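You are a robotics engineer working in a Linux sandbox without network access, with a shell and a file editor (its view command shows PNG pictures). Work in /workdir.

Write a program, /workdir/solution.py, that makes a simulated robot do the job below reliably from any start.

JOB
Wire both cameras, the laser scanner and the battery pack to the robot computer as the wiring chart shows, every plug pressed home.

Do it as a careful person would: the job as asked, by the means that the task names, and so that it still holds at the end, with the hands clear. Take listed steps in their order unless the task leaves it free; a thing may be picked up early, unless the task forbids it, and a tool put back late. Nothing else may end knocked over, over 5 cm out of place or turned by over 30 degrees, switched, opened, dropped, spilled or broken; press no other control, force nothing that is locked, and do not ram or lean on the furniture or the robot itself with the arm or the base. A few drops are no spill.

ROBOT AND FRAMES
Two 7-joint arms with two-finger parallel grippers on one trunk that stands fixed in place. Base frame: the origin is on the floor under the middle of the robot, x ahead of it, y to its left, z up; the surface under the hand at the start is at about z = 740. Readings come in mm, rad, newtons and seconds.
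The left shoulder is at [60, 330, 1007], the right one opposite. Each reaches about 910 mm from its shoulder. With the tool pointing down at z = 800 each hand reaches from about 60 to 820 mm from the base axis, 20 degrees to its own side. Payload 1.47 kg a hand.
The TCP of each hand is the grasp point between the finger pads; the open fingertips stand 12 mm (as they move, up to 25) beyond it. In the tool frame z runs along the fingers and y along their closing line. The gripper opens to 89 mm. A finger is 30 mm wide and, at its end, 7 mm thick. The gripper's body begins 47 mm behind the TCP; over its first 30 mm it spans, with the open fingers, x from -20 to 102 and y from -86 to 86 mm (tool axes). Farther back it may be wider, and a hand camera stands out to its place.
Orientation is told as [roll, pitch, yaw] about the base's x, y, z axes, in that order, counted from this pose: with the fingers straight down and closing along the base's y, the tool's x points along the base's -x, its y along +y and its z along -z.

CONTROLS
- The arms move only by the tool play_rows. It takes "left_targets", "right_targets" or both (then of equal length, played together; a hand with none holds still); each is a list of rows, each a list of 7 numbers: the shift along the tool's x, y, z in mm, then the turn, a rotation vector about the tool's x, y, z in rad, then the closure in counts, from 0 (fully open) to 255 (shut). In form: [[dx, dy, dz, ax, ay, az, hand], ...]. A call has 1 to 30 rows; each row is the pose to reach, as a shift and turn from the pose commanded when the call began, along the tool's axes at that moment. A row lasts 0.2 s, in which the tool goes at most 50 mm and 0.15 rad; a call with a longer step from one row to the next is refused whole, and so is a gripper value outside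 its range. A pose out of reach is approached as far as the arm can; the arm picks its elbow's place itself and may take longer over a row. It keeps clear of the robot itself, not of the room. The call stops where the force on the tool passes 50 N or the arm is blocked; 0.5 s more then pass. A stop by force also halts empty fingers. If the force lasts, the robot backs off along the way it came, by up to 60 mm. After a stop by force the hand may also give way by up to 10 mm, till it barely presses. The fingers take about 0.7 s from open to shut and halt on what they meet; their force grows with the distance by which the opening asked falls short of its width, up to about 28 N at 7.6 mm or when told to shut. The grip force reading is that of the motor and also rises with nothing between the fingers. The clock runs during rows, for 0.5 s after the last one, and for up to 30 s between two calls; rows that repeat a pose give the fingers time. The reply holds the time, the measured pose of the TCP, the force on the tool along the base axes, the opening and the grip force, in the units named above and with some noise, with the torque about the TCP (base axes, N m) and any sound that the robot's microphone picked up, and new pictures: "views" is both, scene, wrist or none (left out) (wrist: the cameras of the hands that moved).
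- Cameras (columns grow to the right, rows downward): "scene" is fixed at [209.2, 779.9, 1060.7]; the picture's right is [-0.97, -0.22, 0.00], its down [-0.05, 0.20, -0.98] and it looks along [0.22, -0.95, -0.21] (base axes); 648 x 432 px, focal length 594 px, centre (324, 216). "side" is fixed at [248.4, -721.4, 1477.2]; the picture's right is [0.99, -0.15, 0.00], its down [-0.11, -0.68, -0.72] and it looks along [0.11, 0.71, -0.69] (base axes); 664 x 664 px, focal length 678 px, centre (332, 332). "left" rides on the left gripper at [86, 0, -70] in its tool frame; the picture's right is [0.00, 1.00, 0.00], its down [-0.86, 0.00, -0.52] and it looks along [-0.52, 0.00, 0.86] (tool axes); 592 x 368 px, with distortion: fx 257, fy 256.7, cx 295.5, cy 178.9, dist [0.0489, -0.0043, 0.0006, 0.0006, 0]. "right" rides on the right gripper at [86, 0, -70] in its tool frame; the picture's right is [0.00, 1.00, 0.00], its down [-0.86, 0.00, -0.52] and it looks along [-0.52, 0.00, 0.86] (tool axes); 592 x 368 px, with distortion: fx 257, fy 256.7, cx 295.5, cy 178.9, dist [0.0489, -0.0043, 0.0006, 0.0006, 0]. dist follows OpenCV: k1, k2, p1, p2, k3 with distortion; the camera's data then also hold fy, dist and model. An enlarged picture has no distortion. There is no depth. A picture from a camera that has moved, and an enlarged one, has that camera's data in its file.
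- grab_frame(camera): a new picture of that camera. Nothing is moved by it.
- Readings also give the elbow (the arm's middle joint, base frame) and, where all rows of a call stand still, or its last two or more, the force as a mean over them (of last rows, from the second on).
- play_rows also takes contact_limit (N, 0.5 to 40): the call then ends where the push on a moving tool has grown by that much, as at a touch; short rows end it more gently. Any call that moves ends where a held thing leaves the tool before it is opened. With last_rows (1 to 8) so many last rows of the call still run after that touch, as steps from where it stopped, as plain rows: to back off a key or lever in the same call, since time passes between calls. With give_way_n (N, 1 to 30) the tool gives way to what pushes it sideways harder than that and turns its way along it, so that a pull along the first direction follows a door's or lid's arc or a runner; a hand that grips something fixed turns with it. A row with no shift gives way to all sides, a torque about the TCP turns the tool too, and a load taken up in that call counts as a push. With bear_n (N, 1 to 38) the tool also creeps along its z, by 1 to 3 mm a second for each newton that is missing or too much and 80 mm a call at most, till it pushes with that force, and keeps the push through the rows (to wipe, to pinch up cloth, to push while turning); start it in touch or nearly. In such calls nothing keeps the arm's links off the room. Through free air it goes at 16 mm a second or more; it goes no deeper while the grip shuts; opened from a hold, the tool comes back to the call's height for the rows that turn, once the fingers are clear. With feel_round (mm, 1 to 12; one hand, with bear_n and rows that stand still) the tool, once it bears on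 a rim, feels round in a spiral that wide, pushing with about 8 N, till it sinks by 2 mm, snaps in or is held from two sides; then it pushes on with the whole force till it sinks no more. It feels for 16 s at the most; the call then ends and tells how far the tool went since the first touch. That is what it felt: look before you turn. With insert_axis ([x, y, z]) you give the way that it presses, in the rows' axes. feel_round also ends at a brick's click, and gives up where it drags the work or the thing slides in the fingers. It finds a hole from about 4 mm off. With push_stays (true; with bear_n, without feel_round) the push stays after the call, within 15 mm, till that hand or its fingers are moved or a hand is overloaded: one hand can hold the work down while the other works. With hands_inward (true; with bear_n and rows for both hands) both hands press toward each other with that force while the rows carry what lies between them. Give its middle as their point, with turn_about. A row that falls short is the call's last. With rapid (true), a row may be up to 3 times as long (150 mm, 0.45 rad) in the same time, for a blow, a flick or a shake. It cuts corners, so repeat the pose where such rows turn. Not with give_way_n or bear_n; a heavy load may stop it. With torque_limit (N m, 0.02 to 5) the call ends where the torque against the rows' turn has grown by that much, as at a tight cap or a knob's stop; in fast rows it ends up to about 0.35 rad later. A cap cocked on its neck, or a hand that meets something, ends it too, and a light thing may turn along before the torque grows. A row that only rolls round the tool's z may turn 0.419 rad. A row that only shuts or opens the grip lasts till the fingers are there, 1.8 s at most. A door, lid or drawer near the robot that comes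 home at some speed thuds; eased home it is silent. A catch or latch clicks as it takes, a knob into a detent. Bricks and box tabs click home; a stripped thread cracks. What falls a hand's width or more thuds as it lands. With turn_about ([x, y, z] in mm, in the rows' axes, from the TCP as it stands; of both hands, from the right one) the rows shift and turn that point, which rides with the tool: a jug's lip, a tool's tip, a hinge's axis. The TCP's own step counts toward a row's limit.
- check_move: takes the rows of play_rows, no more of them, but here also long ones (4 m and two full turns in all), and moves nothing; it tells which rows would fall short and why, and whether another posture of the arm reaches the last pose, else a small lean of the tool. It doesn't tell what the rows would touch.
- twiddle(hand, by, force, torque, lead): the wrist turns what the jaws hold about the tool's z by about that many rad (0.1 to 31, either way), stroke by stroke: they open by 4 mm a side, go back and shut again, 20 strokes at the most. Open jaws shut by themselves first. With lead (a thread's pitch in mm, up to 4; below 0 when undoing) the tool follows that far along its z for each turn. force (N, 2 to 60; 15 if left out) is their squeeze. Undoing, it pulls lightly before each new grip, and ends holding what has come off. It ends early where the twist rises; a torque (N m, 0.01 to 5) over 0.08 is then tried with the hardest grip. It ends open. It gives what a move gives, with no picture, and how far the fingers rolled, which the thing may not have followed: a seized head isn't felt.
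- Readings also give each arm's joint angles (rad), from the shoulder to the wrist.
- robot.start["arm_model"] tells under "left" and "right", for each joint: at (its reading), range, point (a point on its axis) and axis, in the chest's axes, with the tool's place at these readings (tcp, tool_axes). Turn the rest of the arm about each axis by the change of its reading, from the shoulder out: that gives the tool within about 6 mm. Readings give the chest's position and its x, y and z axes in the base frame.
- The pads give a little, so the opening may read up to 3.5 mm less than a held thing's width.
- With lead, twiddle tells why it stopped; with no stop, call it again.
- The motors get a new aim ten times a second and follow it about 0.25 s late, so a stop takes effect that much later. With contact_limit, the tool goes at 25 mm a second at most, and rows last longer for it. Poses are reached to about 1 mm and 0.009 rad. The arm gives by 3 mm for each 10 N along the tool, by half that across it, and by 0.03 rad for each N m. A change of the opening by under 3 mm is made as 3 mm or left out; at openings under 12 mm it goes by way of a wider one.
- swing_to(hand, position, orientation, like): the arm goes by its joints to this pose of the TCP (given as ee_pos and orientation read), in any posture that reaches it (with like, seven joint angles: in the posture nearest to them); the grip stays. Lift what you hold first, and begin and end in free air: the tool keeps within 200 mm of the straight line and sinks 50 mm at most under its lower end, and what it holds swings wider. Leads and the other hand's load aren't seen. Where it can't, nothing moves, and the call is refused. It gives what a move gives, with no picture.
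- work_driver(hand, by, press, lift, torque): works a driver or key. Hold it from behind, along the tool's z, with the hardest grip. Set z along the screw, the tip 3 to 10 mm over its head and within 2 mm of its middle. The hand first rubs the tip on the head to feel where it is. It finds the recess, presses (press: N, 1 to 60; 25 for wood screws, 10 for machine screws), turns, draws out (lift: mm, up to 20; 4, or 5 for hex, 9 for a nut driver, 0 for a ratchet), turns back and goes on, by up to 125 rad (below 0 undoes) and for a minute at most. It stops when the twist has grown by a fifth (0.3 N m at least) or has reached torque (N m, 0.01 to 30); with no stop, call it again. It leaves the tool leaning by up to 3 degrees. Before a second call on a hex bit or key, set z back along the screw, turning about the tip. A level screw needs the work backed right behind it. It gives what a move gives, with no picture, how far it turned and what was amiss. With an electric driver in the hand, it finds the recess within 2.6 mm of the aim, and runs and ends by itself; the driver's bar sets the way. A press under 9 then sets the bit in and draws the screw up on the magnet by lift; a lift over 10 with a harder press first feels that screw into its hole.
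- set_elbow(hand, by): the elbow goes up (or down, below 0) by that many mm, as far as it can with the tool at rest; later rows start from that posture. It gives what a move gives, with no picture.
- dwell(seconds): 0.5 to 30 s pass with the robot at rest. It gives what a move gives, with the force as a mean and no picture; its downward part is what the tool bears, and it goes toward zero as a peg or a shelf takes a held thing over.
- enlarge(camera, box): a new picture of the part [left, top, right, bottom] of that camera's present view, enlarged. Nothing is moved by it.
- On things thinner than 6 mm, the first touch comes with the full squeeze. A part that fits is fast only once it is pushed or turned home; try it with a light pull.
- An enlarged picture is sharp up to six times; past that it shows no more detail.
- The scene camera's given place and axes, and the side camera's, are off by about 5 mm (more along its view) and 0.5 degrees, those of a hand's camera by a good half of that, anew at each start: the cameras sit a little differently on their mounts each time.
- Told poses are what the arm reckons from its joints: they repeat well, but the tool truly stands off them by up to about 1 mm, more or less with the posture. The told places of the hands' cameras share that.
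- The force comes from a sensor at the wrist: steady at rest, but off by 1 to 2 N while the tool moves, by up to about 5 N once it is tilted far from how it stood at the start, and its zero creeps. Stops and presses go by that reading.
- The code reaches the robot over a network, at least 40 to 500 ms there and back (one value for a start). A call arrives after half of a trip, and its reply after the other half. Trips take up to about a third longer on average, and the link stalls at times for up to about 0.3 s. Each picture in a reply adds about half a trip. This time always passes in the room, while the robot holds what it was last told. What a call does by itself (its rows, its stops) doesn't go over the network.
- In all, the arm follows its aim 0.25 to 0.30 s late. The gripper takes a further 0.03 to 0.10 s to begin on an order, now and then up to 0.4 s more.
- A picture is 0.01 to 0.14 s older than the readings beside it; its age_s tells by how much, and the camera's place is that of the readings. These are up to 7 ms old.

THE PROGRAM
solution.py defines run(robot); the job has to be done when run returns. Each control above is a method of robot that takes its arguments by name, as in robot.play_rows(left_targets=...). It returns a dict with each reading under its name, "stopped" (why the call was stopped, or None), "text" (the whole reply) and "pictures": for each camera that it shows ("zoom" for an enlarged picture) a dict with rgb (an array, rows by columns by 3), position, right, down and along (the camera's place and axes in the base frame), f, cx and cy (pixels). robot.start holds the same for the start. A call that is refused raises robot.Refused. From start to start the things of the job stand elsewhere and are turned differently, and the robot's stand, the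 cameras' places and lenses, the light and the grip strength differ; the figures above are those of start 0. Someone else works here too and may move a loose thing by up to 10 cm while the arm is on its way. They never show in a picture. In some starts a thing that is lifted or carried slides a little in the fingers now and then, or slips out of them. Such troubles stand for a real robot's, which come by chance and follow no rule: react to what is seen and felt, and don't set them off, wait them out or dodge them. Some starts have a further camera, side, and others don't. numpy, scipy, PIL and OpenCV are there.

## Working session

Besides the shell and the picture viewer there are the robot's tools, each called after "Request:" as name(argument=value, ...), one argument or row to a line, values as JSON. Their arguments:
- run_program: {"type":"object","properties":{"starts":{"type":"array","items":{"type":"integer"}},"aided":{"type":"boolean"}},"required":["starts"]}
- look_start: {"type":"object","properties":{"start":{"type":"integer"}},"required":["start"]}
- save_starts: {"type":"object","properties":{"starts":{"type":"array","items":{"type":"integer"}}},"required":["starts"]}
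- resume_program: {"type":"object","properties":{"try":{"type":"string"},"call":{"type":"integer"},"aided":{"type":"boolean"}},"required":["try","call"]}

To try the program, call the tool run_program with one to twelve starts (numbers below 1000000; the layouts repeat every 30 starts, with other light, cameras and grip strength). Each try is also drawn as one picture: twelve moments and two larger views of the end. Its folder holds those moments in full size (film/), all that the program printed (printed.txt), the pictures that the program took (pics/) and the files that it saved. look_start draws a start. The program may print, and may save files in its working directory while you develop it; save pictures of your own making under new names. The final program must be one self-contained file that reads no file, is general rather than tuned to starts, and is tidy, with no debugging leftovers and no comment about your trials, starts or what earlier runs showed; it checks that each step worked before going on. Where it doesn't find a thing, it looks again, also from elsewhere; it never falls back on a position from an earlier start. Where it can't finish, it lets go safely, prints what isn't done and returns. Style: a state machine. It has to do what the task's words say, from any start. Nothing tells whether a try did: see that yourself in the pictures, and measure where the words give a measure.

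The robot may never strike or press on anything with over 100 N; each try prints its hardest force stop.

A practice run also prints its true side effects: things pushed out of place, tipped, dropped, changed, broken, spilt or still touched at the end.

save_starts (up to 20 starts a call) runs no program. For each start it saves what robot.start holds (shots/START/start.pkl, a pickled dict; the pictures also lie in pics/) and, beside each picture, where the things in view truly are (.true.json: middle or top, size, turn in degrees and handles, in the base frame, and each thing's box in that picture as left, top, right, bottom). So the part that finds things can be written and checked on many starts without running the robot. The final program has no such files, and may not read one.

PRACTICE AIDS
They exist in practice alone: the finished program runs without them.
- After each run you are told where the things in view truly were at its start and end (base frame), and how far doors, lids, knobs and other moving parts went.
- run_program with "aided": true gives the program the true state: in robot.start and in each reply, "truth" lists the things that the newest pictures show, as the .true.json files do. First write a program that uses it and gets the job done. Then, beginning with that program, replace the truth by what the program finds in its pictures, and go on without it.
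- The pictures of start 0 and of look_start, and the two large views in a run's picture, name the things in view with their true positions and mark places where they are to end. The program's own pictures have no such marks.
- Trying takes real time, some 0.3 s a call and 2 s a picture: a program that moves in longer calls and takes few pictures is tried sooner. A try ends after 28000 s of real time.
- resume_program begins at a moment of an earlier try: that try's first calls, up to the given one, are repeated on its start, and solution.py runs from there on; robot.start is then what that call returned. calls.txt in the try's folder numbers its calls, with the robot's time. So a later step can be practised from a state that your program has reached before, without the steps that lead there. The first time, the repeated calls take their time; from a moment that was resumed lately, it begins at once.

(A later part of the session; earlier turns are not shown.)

Request:
run_program(
  starts=[121,126,133,138,148],
  aided=true,
)

```text
start 121: the program ran to its end; ended at 929 s after 845 calls; force stops 0; side effects: none; picture: runs/041_start121/film.png
truly, at the start (base frame, mm): green lead middle [345.0, 72.0, 743.0]; green plug middle [341.0, 240.0, 746.0], turned 1.0 degrees; green plug middle [349.0, -95.0, 746.0], turned 1.0 degrees; red lead middle [395.0, 95.0, 743.0]; red plug middle [390.0, 241.0, 746.0], turned 1.0 degrees; red plug middle [397.0, -50.0, 746.0], turned 1.0 degrees; orange lead middle [284.0, 107.0, 743.0]; orange plug middle [295.0, 293.0, 745.0], turned -4.0 degrees; orange plug middle [272.0, -78.0, 745.0], turned -4.0 degrees; purple lead middle [236.0, 133.0, 743.0]; purple plug middle [236.0, 338.0, 745.0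], turned 0.0 degrees; purple plug middle [236.0, -73.0, 745.0], turned 0.0 degrees; battery middle [395.0, -230.0, 751.0], turned -86.0 degrees; drive unit middle [288.0, -232.0, 771.0], turned -90.0 degrees; wiring chart middle [729.0, 138.0, 873.0], turned -98.0 degrees; top deck middle [505.0, -270.0, 748.0], turned -88.0 degrees
truly, at the end (base frame, mm): green lead middle [479.0, 179.0, 881.0]; green plug middle [461.0, 250.0, 791.0], turned 90.0 degrees; green plug middle [475.0, 104.0, 801.0], turned -90.0 degrees; red lead middle [468.0, 32.0, 877.0]; red plug middle [465.0, -6.0, 796.0], turned 58.0 degrees; red plug middle [475.0, 68.0, 802.0], turned -83.0 degrees; orange lead middle [477.0, 246.0, 834.0]; orange plug middle [489.0, 327.0, 803.0], turned -90.0 degrees; orange plug middle [474.0, 140.0, 803.0], turned -90.0 degrees; purple lead middle [478.0, 34.0, 880.0]; purple plug middle [475.0, 176.0, 803.0], turned 91.0 degrees; purple plug middle [489.0, -83.0, 802.0], turned -90.0 degrees; drive unit middle [288.0, -232.0, 771.0], turned -90.0 degrees; battery middle [395.0, -230.0, 751.0], turned -86.0 degrees; drive unit middle [288.0, -318.0, 771.0], turned -90.0 degrees; motor board middle [395.0, -310.0, 751.0], turned -93.0 degrees
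All eight plugs are home.
All eight plugs are home.
inspect: the plug in LEFT is not home
All eight plugs are home.

start 126: the program ran to its end; ended at 1554 s after 1400 calls; force stops 0; side effects: none; picture: runs/041_start126/film.png
truly, at the start (base frame, mm): green lead middle [394.0, 6.0, 743.0]; green plug middle [356.0, 169.0, 746.0], turned 14.0 degrees; green plug middle [399.0, -157.0, 746.0], turned -10.0 degrees; red lead middle [402.0, 122.0, 745.0]; red plug middle [430.0, 257.0, 746.0], turned 4.0 degrees; red plug middle [313.0, 13.0, 747.0], turned -51.0 degrees; orange lead middle [339.0, 52.0, 743.0]; orange plug middle [338.0, 238.0, 745.0], turned 0.0 degrees; orange plug middle [340.0, -133.0, 745.0], turned 0.0 degrees; purple lead middle [302.0, -8.0, 743.0]; purple plug middle [299.0, 198.0, 745.0], turned 1.0 degrees; purple plug middle [309.0, -213.0, 745.0], turned 1.0 degrees; drive unit middle [338.0, -282.0, 771.0], turned -90.0 degrees; battery middle [445.0, -280.0, 751.0], turned -86.0 degrees; drive unit middle [338.0, -368.0, 771.0], turned -90.0 degrees; motor board middle [445.0, -360.0, 751.0], turned -93.0 degrees
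truly, at the end (base frame, mm): green lead middle [544.0, 141.0, 869.0]; green plug middle [511.0, 200.0, 791.0], turned 89.0 degrees; green plug middle [525.0, 54.0, 801.0], turned -91.0 degrees; red lead middle [473.0, 73.0, 791.0]; red plug middle [513.0, 11.0, 803.0], turned 74.0 degrees; red plug middle [457.0, 110.0, 753.0], turned -21.0 degrees; orange lead middle [543.0, 189.0, 855.0]; orange plug middle [538.0, 277.0, 803.0], turned 91.0 degrees; orange plug middle [525.0, 90.0, 803.0], turned -89.0 degrees; purple lead middle [523.0, -25.0, 845.0]; purple plug middle [539.0, -133.0, 803.0], turned 89.0 degrees; purple plug middle [524.0, 126.0, 803.0], turned -89.0 degrees; battery middle [445.0, -280.0, 751.0], turned -86.0 degrees; wiring chart middle [732.0, 83.0, 873.0], turned -93.0 degrees; top deck middle [555.0, -320.0, 748.0], turned -88.0 degrees; drive unit middle [338.0, -282.0, 771.0], turned -90.0 degrees
All eight plugs are home.
take: the fingers met something over the red plug
take: the fingers met something over the red plug
take: the fingers met something over the red plug
take: the fingers met something over the red plug
approach: the red plug is no longer where it was
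inspect: the plug in CAM A is not home
inspect: the plug in RIGHT is not home
approach: the red plug is no longer where it was
inspect: the plug in 12 V is not home
take: the red plug is not in the hand
approach: the red plug is no longer where it was
approach: the red plug is no longer where it was
take: the red plug is not in the hand
take: the red plug is not in the hand
Not done: no plug is home in 12 V, BATT
OUT OF BUDGET

start 133: the program ran to its end; ended at 648 s after 568 calls; force stops 0; side effects: none; picture: runs/041_start133/film.png
truly, at the start (base frame, mm): green lead middle [388.0, -31.0, 743.0]; green plug middle [399.0, 136.0, 746.0], turned -4.0 degrees; green plug middle [376.0, -198.0, 746.0], turned -4.0 degrees; red lead middle [447.0, -4.0, 743.0]; red plug middle [458.0, 142.0, 746.0], turned -5.0 degrees; red plug middle [435.0, -149.0, 746.0], turned -5.0 degrees; orange lead middle [331.0, -82.0, 743.0]; orange plug middle [361.0, 96.0, 745.0], turned 4.0 degrees; orange plug middle [274.0, -257.0, 745.0], turned -14.0 degrees; purple lead middle [317.0, 34.0, 744.0]; purple plug middle [273.0, 233.0, 745.0], turned 9.0 degrees; purple plug middle [345.0, -167.0, 745.0], turned -3.0 degrees; drive unit middle [338.0, -332.0, 771.0], turned -90.0 degrees; battery middle [445.0, -330.0, 751.0], turned -86.0 degrees; top deck middle [555.0, -370.0, 748.0], turned -88.0 degrees; motor board middle [445.0, -410.0, 751.0], turned -93.0 degrees
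truly, at the end (base frame, mm): green lead middle [535.0, 68.0, 877.0]; green plug middle [511.0, 150.0, 791.0], turned 90.0 degrees; green plug middle [525.0, 4.0, 801.0], turned -89.0 degrees; red lead middle [531.0, -82.0, 873.0]; red plug middle [515.0, -105.0, 796.0], turned 88.0 degrees; red plug middle [525.0, -32.0, 802.0], turned -122.0 degrees; orange lead middle [542.0, 130.0, 891.0]; orange plug middle [539.0, 227.0, 803.0], turned 89.0 degrees; orange plug middle [526.0, 40.0, 803.0], turned -89.0 degrees; purple lead middle [544.0, -60.0, 887.0]; purple plug middle [525.0, 76.0, 803.0], turned 90.0 degrees; purple plug middle [539.0, -183.0, 803.0], turned -90.0 degrees; drive unit middle [338.0, -332.0, 771.0], turned -90.0 degrees; battery middle [445.0, -330.0, 751.0], turned -86.0 degrees; drive unit middle [338.0, -418.0, 771.0], turned -90.0 degrees; motor board middle [445.0, -410.0, 751.0], turned -93.0 degrees
All eight plugs are home.
All eight plugs are home.
All eight plugs are home.

start 138: the program ran to its end; ended at 700 s after 574 calls; force stops 0; side effects: none; picture: runs/041_start138/film.png
truly, at the start (base frame, mm): green lead middle [339.0, -66.0, 743.0]; green plug middle [358.0, 100.0, 746.0], turned -6.0 degrees; green plug middle [321.0, -232.0, 746.0], turned -6.0 degrees; red lead middle [389.0, 52.0, 743.0]; red plug middle [390.0, 198.0, 746.0], turned -1.0 degrees; red plug middle [385.0, -93.0, 746.0], turned -1.0 degrees; orange lead middle [290.0, -11.0, 743.0]; orange plug middle [294.0, 175.0, 745.0], turned -1.0 degrees; orange plug middle [285.0, -196.0, 745.0], turned -1.0 degrees; purple lead middle [258.0, 45.0, 743.0]; purple plug middle [266.0, 250.0, 745.0], turned -2.0 degrees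; purple plug middle [250.0, -161.0, 745.0], turned -2.0 degrees; drive unit middle [287.0, -332.0, 771.0], turned -90.0 degrees; battery middle [395.0, -330.0, 751.0], turned -86.0 degrees; drive unit middle [287.0, -418.0, 771.0], turned -90.0 degrees; motor board middle [395.0, -410.0, 751.0], turned -93.0 degrees
truly, at the end (base frame, mm): green lead middle [487.0, 72.0, 877.0]; green plug middle [461.0, 150.0, 791.0], turned 90.0 degrees; green plug middle [475.0, 4.0, 801.0], turned -88.0 degrees; red lead middle [466.0, -74.0, 878.0]; red plug middle [465.0, -106.0, 796.0], turned 149.0 degrees; red plug middle [475.0, -32.0, 802.0], turned -88.0 degrees; orange lead middle [499.0, 133.0, 890.0]; orange plug middle [489.0, 227.0, 803.0], turned 91.0 degrees; orange plug middle [475.0, 40.0, 803.0], turned -88.0 degrees; purple lead middle [494.0, -64.0, 884.0]; purple plug middle [475.0, 76.0, 802.0], turned 89.0 degrees; purple plug middle [489.0, -183.0, 803.0], turned -90.0 degrees; drive unit middle [287.0, -332.0, 771.0], turned -90.0 degrees; battery middle [395.0, -330.0, 751.0], turned -86.0 degrees; drive unit middle [287.0, -418.0, 771.0], turned -90.0 degrees; motor board middle [395.0, -410.0, 751.0], turned -93.0 degrees
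All eight plugs are home.
All eight plugs are home.
All eight plugs are home.

start 148: the program ran to its end; ended at 638 s after 597 calls; force stops 0; side effects: none; picture: runs/041_start148/film.png
truly, at the start (base frame, mm): green lead middle [364.0, 52.0, 744.0]; green plug middle [380.0, 218.0, 746.0], turned -5.0 degrees; green plug middle [327.0, -109.0, 746.0], turned -21.0 degrees; red lead middle [442.0, 108.0, 743.0]; red plug middle [452.0, 254.0, 746.0], turned -4.0 degrees; red plug middle [431.0, -37.0, 746.0], turned -4.0 degrees; orange lead middle [344.0, -7.0, 743.0]; orange plug middle [311.0, 176.0, 745.0], turned 9.0 degrees; orange plug middle [374.0, -189.0, 745.0], turned 5.0 degrees; purple lead middle [280.0, 52.0, 743.0]; purple plug middle [267.0, 257.0, 745.0], turned 4.0 degrees; purple plug middle [293.0, -153.0, 745.0], turned 4.0 degrees; battery middle [445.0, -280.0, 751.0], turned -86.0 degrees; drive unit middle [337.0, -282.0, 771.0], turned -90.0 degrees; motor board middle [445.0, -360.0, 751.0], turned -93.0 degrees; top deck middle [555.0, -320.0, 748.0], turned -88.0 degrees
truly, at the end (base frame, mm): green lead middle [532.0, 130.0, 880.0]; green plug middle [511.0, 200.0, 791.0], turned 90.0 degrees; green plug middle [525.0, 54.0, 801.0], turned -90.0 degrees; red lead middle [525.0, -31.0, 876.0]; red plug middle [515.0, -56.0, 796.0], turned 100.0 degrees; red plug middle [525.0, 18.0, 802.0], turned -92.0 degrees; orange lead middle [536.0, 194.0, 890.0]; orange plug middle [539.0, 277.0, 803.0], turned 89.0 degrees; orange plug middle [525.0, 90.0, 803.0], turned -91.0 degrees; purple lead middle [539.0, -13.0, 886.0]; purple plug middle [525.0, 126.0, 803.0], turned 89.0 degrees;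 purple plug middle [539.0, -133.0, 803.0], turned -90.0 degrees; drive unit middle [337.0, -282.0, 771.0], turned -90.0 degrees; battery middle [445.0, -280.0, 751.0], turned -86.0 degrees; drive unit middle [337.0, -368.0, 771.0], turned -90.0 degrees; motor board middle [445.0, -360.0, 751.0], turned -93.0 degrees
All eight plugs are home.
All eight plugs are home.
All eight plugs are home.
```

```bash
cd /workdir && cat dev/show.sh; dev/show.sh 041 126 | awk '/==== EXPERIMENTS/{f=1} f' | cut -c1-230 | head -170
```

```text
#!/bin/bash
# show.sh run starts...
r=$1; shift
for s in "$@"; do echo "=== $s"; grep -v '^    #' /workdir/runs/${r}_start$s/log.txt | grep -v '^ held\|^ close\|^ sockets\|^/workdir\|^ entry' | sed 's/ cpu.*//; s/ p\[[^]]*\] lean.*//; s/  */ /g; s/\[ /[/g; s/ \]/]/g' | sed '/^ plug/s/ true-est\[[^]]*\]//; /^ standing/s/ true-est\[[^]]*\]//; s/ back_out / MISS /; s/ release SNAP/ SNAP/' | cut -c1-160; done
==== EXPERIMENTS
 standing red [0.1 -0.1 -0.5] [0.74, 0.79] d087
 standing red [-0.3 0.1 -0.2] [0.63, 0.64] d089
 standing green [-0.4 0. -0.3] [0.71, 0.63] d091
 standing green [-0.6 -0.1 -0.3] [0.46, 0.59] d093
 standing orange [-0.5 0.1 -0.3] [0.68, 0.71] d095
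 standing orange [-1.2 -0.2 -0.2] [0.7, 0.57] d097
 standing purple [0.5 -0.3 -1.] [0.83, 0.9] d099
 standing purple [-0.5 -0.1 -0.4] [0.69, 0.68] d101
#457 MISSES 8 12 V=0.1 BATT=0.2 CAM A=0.1 CAM B=0.1 LASER=0.1 LEFT=0.3 NET=0.0 RIGHT=0.3
 standing red [-0.2 0.2 -0.2] [0.87, 0.77] d103
 standing red [-0.6 0.2 0.1] [0.66, 0.6] d105
 standing green [-0.8 0.1 -0.] [0.77, 0.62] d107
 standing green [-1. -0.2 -0.] [0.67, 0.63] d109
 standing orange [-0.9 0.1 0.] [0.74, 0.71] d111
 standing orange [-1.5 -0.2 0.1] [0.74, 0.53] d113
 standing purple [-0.2 0.3 -0.3] [0.55, 0.79] d115
 standing purple [-0.9 -0.1 -0.] [0.75, 0.74] d117
#478 MISSES 8 12 V=0.1 BATT=0.2 CAM A=0.1 CAM B=0.1 LASER=0.1 LEFT=0.3 NET=0.0 RIGHT=0.2
 standing red [-0.5 -0.1 -0.1] [0.91, 0.82] d119
 standing red [-0.7 -0.1 0.] [0.65, 0.64] d121
 standing green [-0.8 -0.2 -0.2] [0.85, 0.71] d123
 standing green [-0.7 -0.3 -0.4] [0.71, 0.7] d125
 standing orange [-0.8 -0.1 -0.1] [0.77, 0.74] d127
 standing orange [-1.2 -0.2 -0.5] [0.73, 0.72] d129
 standing purple [-0.5 -0.1 -0.2] [0.9, 0.74] d131
 standing purple [-0.8 -0.3 -0.2] [0.76, 0.74] d133
#499 MISSES 8 12 V=0.2 BATT=0.1 CAM A=0.1 CAM B=0.0 LASER=0.1 LEFT=0.2 NET=0.0 RIGHT=0.1
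==== REPRESS 12 V
 standing red [-0.6 0.2 0.2] [0.56, 0.52] d135
#506 TASK red 12 V STANDING left y-54 plan5.0 grasp2.3 (1, 45)
!! take: the fingers met something over the red plug
 standing red [1.1 0.2 0.6] [0.68, 0.61] d138
#524 TASK red 12 V STANDING left y-54 plan7.8 grasp5.2 (1, 45)
!! take: the fingers met something over the red plug
 standing red [1. 0.1 1.7] [0.69, 0.68] d141
#540 TASK red 12 V STANDING left y-54 plan8.2 grasp2.0 (-1, 62)
!! take: the fingers met something over the red plug
 standing red [1.1 -0. 1.6] [0.67, 0.7] d144
#560 TASK red 12 V STANDING right y-54 plan8.7 grasp0.0 (-1, 72)
 standing red [0.9 0.1 0.6] [0.49, 0.77] d146
#577 TASK red 12 V STANDING right y-54 plan7.8 grasp0.0 (-1, 72)
#577 TASK red NONE
#577 DONE search
!! take: the fingers met something over the red plug
 standing red [1.4 0.4 1.5] [0.68, 0.48] d149
#597 TASK red 12 V STANDING right y-54 plan8.7 grasp2.0 (1, 63)
 standing red [0.7 -1.1 2.9] [0.39, 0.81] d151
 standing red [0.1 0.2 0.2] [0.48, 0.95] d153
#616 TASK red BATT right y-128 plan6.8 grasp0.9 (-1, 72)
#616 DONE search
 fail d155 [[0.2], [0.18], [0.23], [0.13], [0.31]] true-est[-0.4 -0.6 -0.2]
!! approach: the red plug is no longer where it was
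 standing red [-1.7 -0.4 0.9] [0.59, 0.6] d156
#632 TASK red 12 V STANDING right y-54 plan9.3 grasp2.3 (1, 45)
 standing red [-1.6 -1.1 2.9] [0.55, 0.58] d158
 standing red [-0.6 0.5 0.4] [0.71, 0.96] d160
#651 TASK red BATT right y-127 plan8.3 grasp0.9 (-1, 72)
#651 DONE search
#669 DONE hoist
#674 DONE lay_down
 standing green [-0.2 0.4 0.] [0.87, 0.87] d164
 standing green [-0.6 0.1 0.] [0.63, 0.8] d166
 standing orange [-0.6 0.2 0.1] [0.79, 0.82] d168
 standing orange [-1.2 -0.1 0.1] [0.84, 0.8] d170
#699 MISSES 6 CAM A=inf CAM B=0.1 LASER=0.1 LEFT=0.3 NET=0.1 RIGHT=inf
 standing green [-0.1 0. -0.1] [0.85, 0.69] d172
 standing green [-0.3 -0.1 -0.4] [0.74, 0.71] d174
 standing orange [-0.4 -0.1 -0.1] [0.78, 0.8] d176
 standing orange [-0.9 -0.2 -0.4] [0.74, 0.53] d178
#716 MISSES 6 CAM A=inf CAM B=0.1 LASER=0.0 LEFT=0.2 NET=0.1 RIGHT=inf
 standing green [-0.4 0.2 0.] [0.74, 0.58] d180
 standing green [-0.6 0.1 -0.1] [0.66, 0.65] d182
 standing orange [-0.8 0.1 0.] [0.66, 0.65] d184
 standing orange [-1.3 -0.1 0.] [0.7, 0.69] d186
#733 MISSES 6 CAM A=inf CAM B=0.1 LASER=0.0 LEFT=0.3 NET=0.1 RIGHT=inf
!! inspect: the plug in CAM A is not home
!! inspect: the plug in RIGHT is not home
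INSPECT home ['CAM B', 'LASER', 'LEFT', 'NET']
 under purple red d188 [-120.9 -107.1 743.7]
 under red purple d189 [-117.6 -58.6 743.7]
 under purple red d189 [-120.8 -87. 743.7]
 under purple red d190 [-120.5 -107.7 743.7]
 under red purple d191 [-117.9 -58.6 743.7]
 under purple red d191 [-121.4 -86.6 743.7]
 under purple red d192 [-119.9 -107.9 743.7]
 under red purple d193 [-118.2 -58.8 743.7]
 under purple red d193 [-120.8 -86.9 743.7]
 under red purple d194 [-109. -87.2 743.7]
 under purple red d194 [-39.4 -126.5 743.7]
 under red purple d195 [-118.2 -58.8 743.7]
 under purple red d195 [-120.7 -86.9 743.7]
UPPER ['red<purple', 'purple<red'] of 2
 standing red [-1.6 -0.8 4.3] [0.83, 0.63] d196
 noplug red [411.2 -16.5 746.3] ['d198', 'd199']
 plug purple p[-66.5 -160.1 746.8] d[96 29 0] roll15 [0.93, 0.93] d200
#755 UNTWIST None
 standing red [-1.6 -0.8 4.3] [0.83, 0.65] d202
 noplug red [411.2 -16.5 746.3] ['d204', 'd205']
#759 TASK red 12 V STANDING right y-55 plan4.0 grasp1.9 (1, 35)
 press 0 push_home at [-0.9 0. -6.6] 7.6@14 9.2@15 end [-0.6 -0.1] [2.3 -2.]
 PUSH_HOME False
 press 0 release at [0. 0.2 -8.8] 10.1@6 10.5@9 10.8@13 11.4@16 11.6@20 11.7@23 18.0@17 end [4.5 0.7] [-1. 3.1]
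 standing red [-0.1 0. 0.3] [0.78, 0.67] d208
 standing green [0.5 0.1 -0.3] [0.79, 0.73] d210
 standing green [0.2 -0.1 -0.3] [0.53, 0.68] d212
 standing orange [0.1 -0. -0.2] [0.69, 0.74] d214
 standing orange [-0.4 -0.2 -0.4] [0.72, 0.63] d216
#806 MISSES 5 12 V=0.5 CAM B=0.0 LASER=0.1 LEFT=0.1 NET=0.2
INSPECT home ['12 V', 'CAM B', 'LASER', 'LEFT', 'NET']
 under purple red d218 [-25.5 -114. 743.7]
 under red purple d219 [-100.2 -29. 743.7]
 under purple red d219 [-109.8 -75. 743.7]
 under purple red d220 [-2.7 -152.2 743.7]
 under red purple d221 [-100.3 -29.5 743.7]
 under purple red d221 [-110.2 -74.7 743.7]
 under purple red d222 [2.2 -159.3 743.7]
 under red purple d223 [-100.1 -28.8 743.7]
 under purple red d223 [-110.3 -74.6 743.7]
UPPER ['red<purple', 'purple<red'] of 2
 noplug red [425.2 7.5 749.3] ['d224', 'd225']
 plug purple p[-67. -152.9 745.1] d[100 -2 0] roll3 [0.89, 0.91] d226
#824 UNTWIST None
 noplug red [425.2 7.5 749.3] ['d228', 'd229']
#826 TASK red NONE
 plug purple p[-67. -152.9 745.1] d[100 -2 0] roll3 [0.89, 0.9] d230
#828 TASK purple CAM A right y-153 plan9.4 grasp2.5 (1, 35)
 plug purple p[-67.3 -152.6 744.8] d[100 0 1] roll140 [0.91, 0.85] d232
#844 TASK purple CAM A left y-153 plan9.1 grasp7.3 (-1, 80)
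#844 DONE search
#856 DONE hoist
#860 DONE lay_down
UPPER [] of 2
 noplug red [425.2 -28.5 745.3] ['d236', 'd237']
 noplug red [411.2 -12.5 746.3] ['d238', 'd239']
#872 TASK red NONE
 plug purple p[-161.6 191.3 746.3] d[-39 92 -7] roll0 [0.35, 0.65] d240
 plug purple p[-208.9 -50.9 744.7] d[97 26 0] roll1 [0.84, 0.83] d242
#876 TASK purple RIGHT right y-51 plan10.5 grasp4.0 (1, 55)
 press 1 SNAP at [0. 0.3 2.7] 1.9@3 2.8@5 3.2@8 4.7@9 5.2@13 5.7@16 9.7@13 9.8@17 end [0.5 0.] [0.4 -0.1]
UPPER [] of 2
 noplug red [417.2 -24.6 745.4] ['d249', 'd250']
 noplug red [433.2 -42.6 746.4] ['d251', 'd252']
#920 TASK red NONE
 plug purple p[-121.7 -137.5 745.7] d[41 90 11] roll-1 [0.91, 0.96] d253
#922 TASK purple CAM A right y-138 plan11.3 grasp2.3 (1, 35)
 press 1 SNAP at [-0.1 0. 2.5] 1.8@3 2.6@5 3.2@8 4.5@10 5.0@12 5.3@15 5.5@18 9.8@14 9.8@18 end [-0.4 -0.] [0.2 0.6]
 noplug red [425.2 -28.6 745.3] ['d258', 'd259']
#962 TASK red NONE
 plug red p[-105. -95.4 745.3] d[-71 70 0] roll89 [0.6, 0.74] d260
#978 TASK red BATT right y-95 plan29.1 grasp21.6 (-1, 72)
#978 TASK red None right y-95 plan0.9 grasp0.0 ()
#978 DONE search
#985 DONE fetch
#989 DONE lay_down
 plug red p[-117.1 -49.7 745.6] d[-88 48 1] roll-6 [0.61, 0.69] d262
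#998 TASK red BATT right y-50 plan37.5 grasp21.4 (-1, 80)
 plug red p[-117. -49.5 745.2] d[-88 48 1] roll-2 [0.67, 0.85] d264
#1014 TASK red BATT right y-49 plan37.5 grasp21.4 (-1, 80)
#1014 TASK red None right y-49 plan4.2 grasp0.0 ()
#1014 DONE search
#1021 DONE fetch
#1026 DONE lay_down
 noplug red [437.2 -20.6 745.3] ['d266', 'd267']
 noplug red [457.2 -24.6 746.3] ['d268', 'd269']
#1038 TASK red NONE
 noplug red [429.2 -20.6 745.3] ['d270', 'd271']
 noplug red [455.2 -18.6 746.3] ['d272', 'd273']
 standing red [-1.4 -0.2 3.2] [0.87, 0.81] d274
#1059 TASK red 12 V right y-54 plan4.4 grasp2.0 (1, 35)
```

```bash
cd /workdir && dev/show.sh 041 121 | awk '/==== EXPERIMENTS/{f=1} f' | cut -c1-230 | head -120
```

```text
==== EXPERIMENTS
 standing red [-0.5 0.6 -1.9] [0.12, 0.31] d088
 standing red [-0.7 0.3 -1.7] [0.16, 0.29] d090
 standing green [-0.6 0.4 -2.3] [0.22, 0.03] d092
 standing green [-0.5 0.3 -2.3] [0.1, 0.12] d094
 standing orange [0.5 0.5 -2.3] [0.57, 0.03] d096
 standing orange [-0.5 0.2 -2.2] [0.17, 0.1] d098
 standing purple [-0.5 0.8 -2.7] [0.03, 0.49] d100
 standing purple [-0.6 0.3 -2.4] [0.21, 0.07] d102
#553 MISSES 8 12 V=0.5 BATT=0.4 CAM A=0.0 CAM B=0.1 LASER=0.0 LEFT=0.4 NET=0.0 RIGHT=0.2
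 standing red [-1. 0.5 -1.1] [0.06, 0.04] d104
 standing red [-1.2 -0.1 -0.8] [0.06, 0.12] d106
 standing green [-1.1 -0.1 -1.5] [0.19, 0.04] d108
 standing green [-0.9 -0. -1.5] [0.04, 0.08] d110
 standing orange [0.1 -0.1 -1.4] [0.48, 0.02] d112
 standing orange [-1. -0.2 -1.4] [0.06, 0.06] d114
 standing purple [-1.2 0.8 -1.5] [0.0, 0.24] d116
 standing purple [-1. -0.1 -1.5] [0.06, 0.07] d118
#574 MISSES 8 12 V=0.6 BATT=0.3 CAM A=0.0 CAM B=0.0 LASER=0.0 LEFT=0.4 NET=0.0 RIGHT=0.3
 standing red [-1.8 0. 0.1] [0.09, 0.1] d120
 standing red [-2. -0.6 0.4] [0.08, 0.14] d122
 standing green [-1.6 -0.5 -0.5] [0.13, 0.04] d124
 standing green [-1.7 -0.4 -0.4] [0.05, 0.06] d126
 standing orange [-0.4 -0.6 -0.5] [0.26, 0.02] d128
 standing orange [-1.6 -0.6 -0.3] [0.05, 0.06] d130
 standing purple [-2.4 0.5 -0.3] [0.04, 0.23] d132
 standing purple [-1.6 -0.4 -0.5] [0.06, 0.05] d134
#595 MISSES 8 12 V=0.7 BATT=0.5 CAM A=0.0 CAM B=0.1 LASER=0.0 LEFT=0.4 NET=0.0 RIGHT=0.4
==== REPRESS 12 V
 standing red [-2.1 -0.8 -0.3] [0.11, 0.18] d136
#605 TASK red 12 V STANDING left y-55 plan5.0 grasp0.1 (-1, 72)
 press 0 push_home at [2.9 -0.1 -10.8] end [2.9 -0.1] [4.1 -1.7]
 PUSH_HOME False
 press 0 release at [2.5 -0.2 -12.2] 12.6@5 12.6@10 12.9@14 18.5@11 end [3.6 0.4] [2.6 -0.7]
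 standing red [-0.3 0.9 -2.5] [0.11, 0.26] d140
 standing red [-0.3 0.6 -2.2] [0.13, 0.27] d142
 standing green [-0.5 0.8 -2.4] [0.21, 0.03] d144
 standing green [-0.3 0.6 -2.6] [0.07, 0.09] d146
 standing orange [0.8 1. -2.3] [0.54, 0.01] d148
 standing orange [-0.4 0.5 -2.5] [0.13, 0.08] d150
 standing purple [-0.1 0.7 -3.5] [0.02, 0.47] d152
 standing purple [-0.5 0.7 -2.5] [0.17, 0.05] d154
#656 MISSES 8 12 V=0.3 BATT=0.1 CAM A=0.1 CAM B=0.1 LASER=0.1 LEFT=0.4 NET=0.0 RIGHT=0.1
INSPECT home ['12 V', 'BATT', 'CAM A', 'CAM B', 'LASER', 'LEFT', 'NET', 'RIGHT']
!! All eight plugs are home.
==== REPRESS LASER
 standing green None [0.0, 0.82] d156
#666 TASK green NONE
 standing green [-1.2 -0.3 -0.7] [0.24, 0.19] d158
#682 TASK green LASER STANDING left y128 plan11.0 grasp0.5 (1, 35)
#682 DONE search
 press 0 push_home at [1. -0.3 -15.5] end [1. -0.3] [5.5 0.8]
 PUSH_HOME False
 press 0 release at [-0.2 -0.1 -14.7] 14.8@21 14.8@25 14.9@31 15.1@40 end [-0.3 -0.3] [1.6 -0.9]
 standing red [-0.2 0.7 -1.9] [0.1, 0.26] d162
 standing red [-0.1 0.4 -1.7] [0.12, 0.28] d164
 standing green [0.4 0.4 -2.4] [0.2, 0.02] d166
 standing green [-0.1 0.3 -2.3] [0.08, 0.1] d168
 standing orange [-1.4 0.7 -1.7] [0.06, 0.07] d170
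 standing purple [-0.1 0.7 -2.7] [0.01, 0.46] d172
 standing purple [-0.2 0.4 -2.3] [0.17, 0.04] d174
#732 MISSES 8 12 V=0.2 BATT=0.1 CAM A=0.0 CAM B=0.5 LASER=0.2 LEFT=inf NET=0.0 RIGHT=0.1
 standing red [-1.2 0.2 -0.7] [0.09, 0.07] d176
 standing red [-1. -0.5 -0.6] [0.09, 0.19] d178
 standing green [-0.3 -0.7 -1.8] [0.19, 0.05] d180
 standing green [-0.9 -0.6 -1.3] [0.06, 0.1] d182
 standing orange [-2.2 -0.2 -0.7] [0.05, 0.1] d184
 standing purple [-1.5 0.5 -1.] [0.02, 0.25] d186
 standing purple [-0.9 -0.6 -1.5] [0.09, 0.06] d188
#753 MISSES 8 12 V=0.2 BATT=0.2 CAM A=0.1 CAM B=0.4 LASER=0.3 LEFT=inf NET=0.1 RIGHT=0.3
 standing red [-1. 0.2 -0.5] [0.1, 0.14] d190
 standing red [-0.9 -0.4 -0.] [0.13, 0.24] d192
 standing green [-0.4 -0.4 -1.1] [0.12, 0.03] d194
 standing green [-0.8 -0.2 -0.8] [0.07, 0.08] d196
 standing orange [-2.1 0. -0.3] [0.07, 0.09] d198
 standing purple [-1.1 0.5 -1.] [0.09, 0.28] d200
 standing purple [-0.8 -0.4 -1.] [0.06, 0.07] d202
#774 MISSES 8 12 V=0.5 BATT=0.1 CAM A=0.1 CAM B=0.5 LASER=0.2 LEFT=inf NET=0.1 RIGHT=0.2
!! inspect: the plug in LEFT is not home
INSPECT home ['12 V', 'BATT', 'CAM A', 'CAM B', 'LASER', 'NET', 'RIGHT']
 plug orange p[-74. 259.6 749.] d[72 69 1] roll118 [0.14, 0.4] d204
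#784 TASK orange LEFT left y260 plan15.8 grasp2.9 (1, 55)
 press 1 SNAP at [-0. 0.1 2.6] 0.4@7 2.6@9 3.8@10 4.9@15 8.9@11 8.9@19 end [1.5 -0.4] [0.7 0.5]
 standing red [-0. 1. -2.7] [0.1, 0.24] d209
 standing red [-0. 0.7 -2.2] [0.12, 0.28] d211
 standing green [0.4 0.8 -2.7] [0.14, 0.02] d213
 standing green [0. 0.7 -2.7] [0.08, 0.08] d215
 standing orange [0.3 1.2 -2.4] [0.55, 0.02] d217
 standing orange [-1.1 0.9 -2.1] [0.11, 0.06] d219
 standing purple [0.2 0.9 -3.6] [0.02, 0.46] d221
 standing purple [-0.1 0.8 -2.7] [0.09, 0.05] d223
#840 MISSES 8 12 V=0.3 BATT=0.1 CAM A=0.0 CAM B=0.6 LASER=0.1 LEFT=0.2 NET=0.0 RIGHT=0.1
INSPECT home ['12 V', 'BATT', 'CAM A', 'CAM B', 'LASER', 'LEFT', 'NET', 'RIGHT']
!! All eight plugs are home.
real 980
```

```bash
cd /workdir && cat dev/seg.sh; . dev/seg.sh; seg 041_start126 506 523 200 | head -60; ls runs/041_start126 | head -20
```

```text
seg () 
{ 
    awk -v a=$2 -v b=$3 '/^    #[0-9]/{n=substr($1,2)+0} n>=a&&n<=b' runs/$1/log.txt | grep -v '# off' | sed 's/  */ /g; s/\[ /[/g; s/ \]/]/g' | cut -c1-${4:-200}
}
 #507 play_ l t551 p[365.7 359.2 1063.6] q[1.2 -1.1 -1.1 2.1 -0.2 1.7 -2.8] F[1.3 0.2 0.3] M[-1. 14. -12.] gap19.5 
 #508 swing l t552 p[456.1 304. 1066.5] q[1.2 -0.7 -0.8 2.2 -0.5 1.4 -2.3] F[0.1 0.3 0.3] M[-4. 2. -1.] gap19.5 
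 #509 swing l t554 p[512.4 173.4 1044.1] q[1.2 -0.3 -0.6 2.2 -0.8 1. -1.7] F[-1. 0.9 -0.3] M[-9. -15. -9.] gap19.5 
 #510 swing l t556 p[474.2 6.7 910.3] q[1.2 0.1 -0.4 2.2 -1.1 0.7 -1.2] F[-0.2 0.5 -0.5] M[-4. -9. -5.] gap19.5 
 #511 play_ l t558 p[474.8 6.5 818.7] q[1.2 0.4 -0.4 2.2 -1.3 0.6 -0.9] F[0.1 1. -0.5] M[-11. -6. -11.] gap19.5 
 close p[-0.9 -53.8 802.2] d[2 -1 -100] roll146 cost2.3 (1, 45) p[-1.4 0. 25.8] lean45.0 yaw0.0 roll10.0 [0.77] true-est[0.6 -0.6 -0.5] d137
 #513 play_ l t560 p[492.4 10.2 819.4] q[1.2 0.4 -0.4 2.2 -1.3 0.6 -0.9] F[-1. 0.8 -0.5] M[-7. -9. -7.] gap19.5 
 #514 play_ l t562 p[496.7 10. 820.5] q[1.2 0.4 -0.4 2.2 -1.3 0.6 -0.9] F[-2.6 0.6 0.2] M[-6. -18. -8.] gap19.5 stopped in row 5 (left hand): the force on the tool changed by as much as was asked; the
!! take: the fingers met something over the red plug
 #515 play_ l t563 p[496.9 11.5 819.3] q[1.2 0.4 -0.4 2.2 -1.3 0.6 -0.9] F[-1.5 0.3 -0.3] M[-8. -15. -13.] gap23.9 
 #516 play_ l t565 p[421.2 -7.3 938.9] q[1.3 0. -0.3 2.3 -1.1 0.9 -1.1] F[-0.4 0.7 -1.] M[-5. -15. -9.] gap23.7 
 #517 swing l t567 p[403.1 114.9 980.8] q[1.2 -0.4 -0.4 2.4 -0.8 1.1 -1.4] F[-0.4 0.5 -0.1] M[-7. -7. -4.] gap23.7 
 #518 swing l t568 p[384.7 236.9 1022.4] q[1.2 -0.8 -0.7 2.4 -0.5 1.3 -2.1] F[0.2 0.1 0.3] M[-2. 1. -1.] gap23.7 
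 #519 swing l t570 p[366.5 359.5 1063.6] q[1.2 -1.1 -1.1 2.1 -0.2 1.7 -2.8] F[1.1 0.2 -0.1] M[-2. 12. -12.] gap23.7 
 standing red [1.1 0.2 0.6] [0.68, 0.61] true-est[0.8 -0.5 1.] d138
#524 TASK red 12 V STANDING left y-54 plan7.8 grasp5.2 (1, 45) p[-1.4 0. 25.8] lean45.0 yaw0.0 roll0.0 cpu1.6
calls.txt
d001_meet.jpg
d002_meet.jpg
d003_meet.jpg
d004_meet.jpg
d005_meet.jpg
d006_meet.jpg
d007_meet.jpg
d008_meet.jpg
d009_meet.jpg
d010_meet.jpg
d011_meet.jpg
d012_meet.jpg
d013_meet.jpg
d014_meet.jpg
d015_meet.jpg
d016_meet.jpg
d017_far.jpg
d018_far.jpg
d019_far.jpg
```

```bash
cd /workdir && head -60 runs/041_start121/log.txt | grep -v '^    #' | cut -c1-200
```

```text
 sockets 7 origin [477.4 121.8   0.1] [ 0.1 -0.   0.6] [0. 0. 0.]
 sockets 7 origin [477.1 121.7  -0. ] [ 0.1 -0.2  0.7] [ 0.2  0.2 -0.7]
 sockets 4 origin [473.4 124.2  -0.4] [0.  0.8 0.9] [ 1.1 -1.7  1. ]
 sockets 4 origin [474.6 122.8  -1.4] [0.1 0.7 1. ] [-0.5 -1.4  2.5]
UPPER [] of 4
  plug red p[ -77.7 -171.6  745.3] d[   3 -100   -1] roll2 [0.42, 0.22] true-est[ 0.1 -1.2  2.1] d011
  plug red p[-84.7 119.7 746.1] d[ -2 100   1] roll-2 [0.54, 0.67] true-est[ 0.  -1.5  1.3] d013
#45 TASK red 12 V right y-172 plan6.5 grasp0.9 (-1, 72) p[-3.2 -0.  26.2] lean-71.3 yaw-0.0 roll2.1 cpu3.6
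 close p[ -77.3 -173.7  747.2] d[   2 -100    0] roll0 cost0.7 (-1, 80) p[-4.5 -0.  22.3] lean-80.0 yaw-0.0 roll0.0 [0.89] true-est[-0.3  0.9  0.2] d015
```

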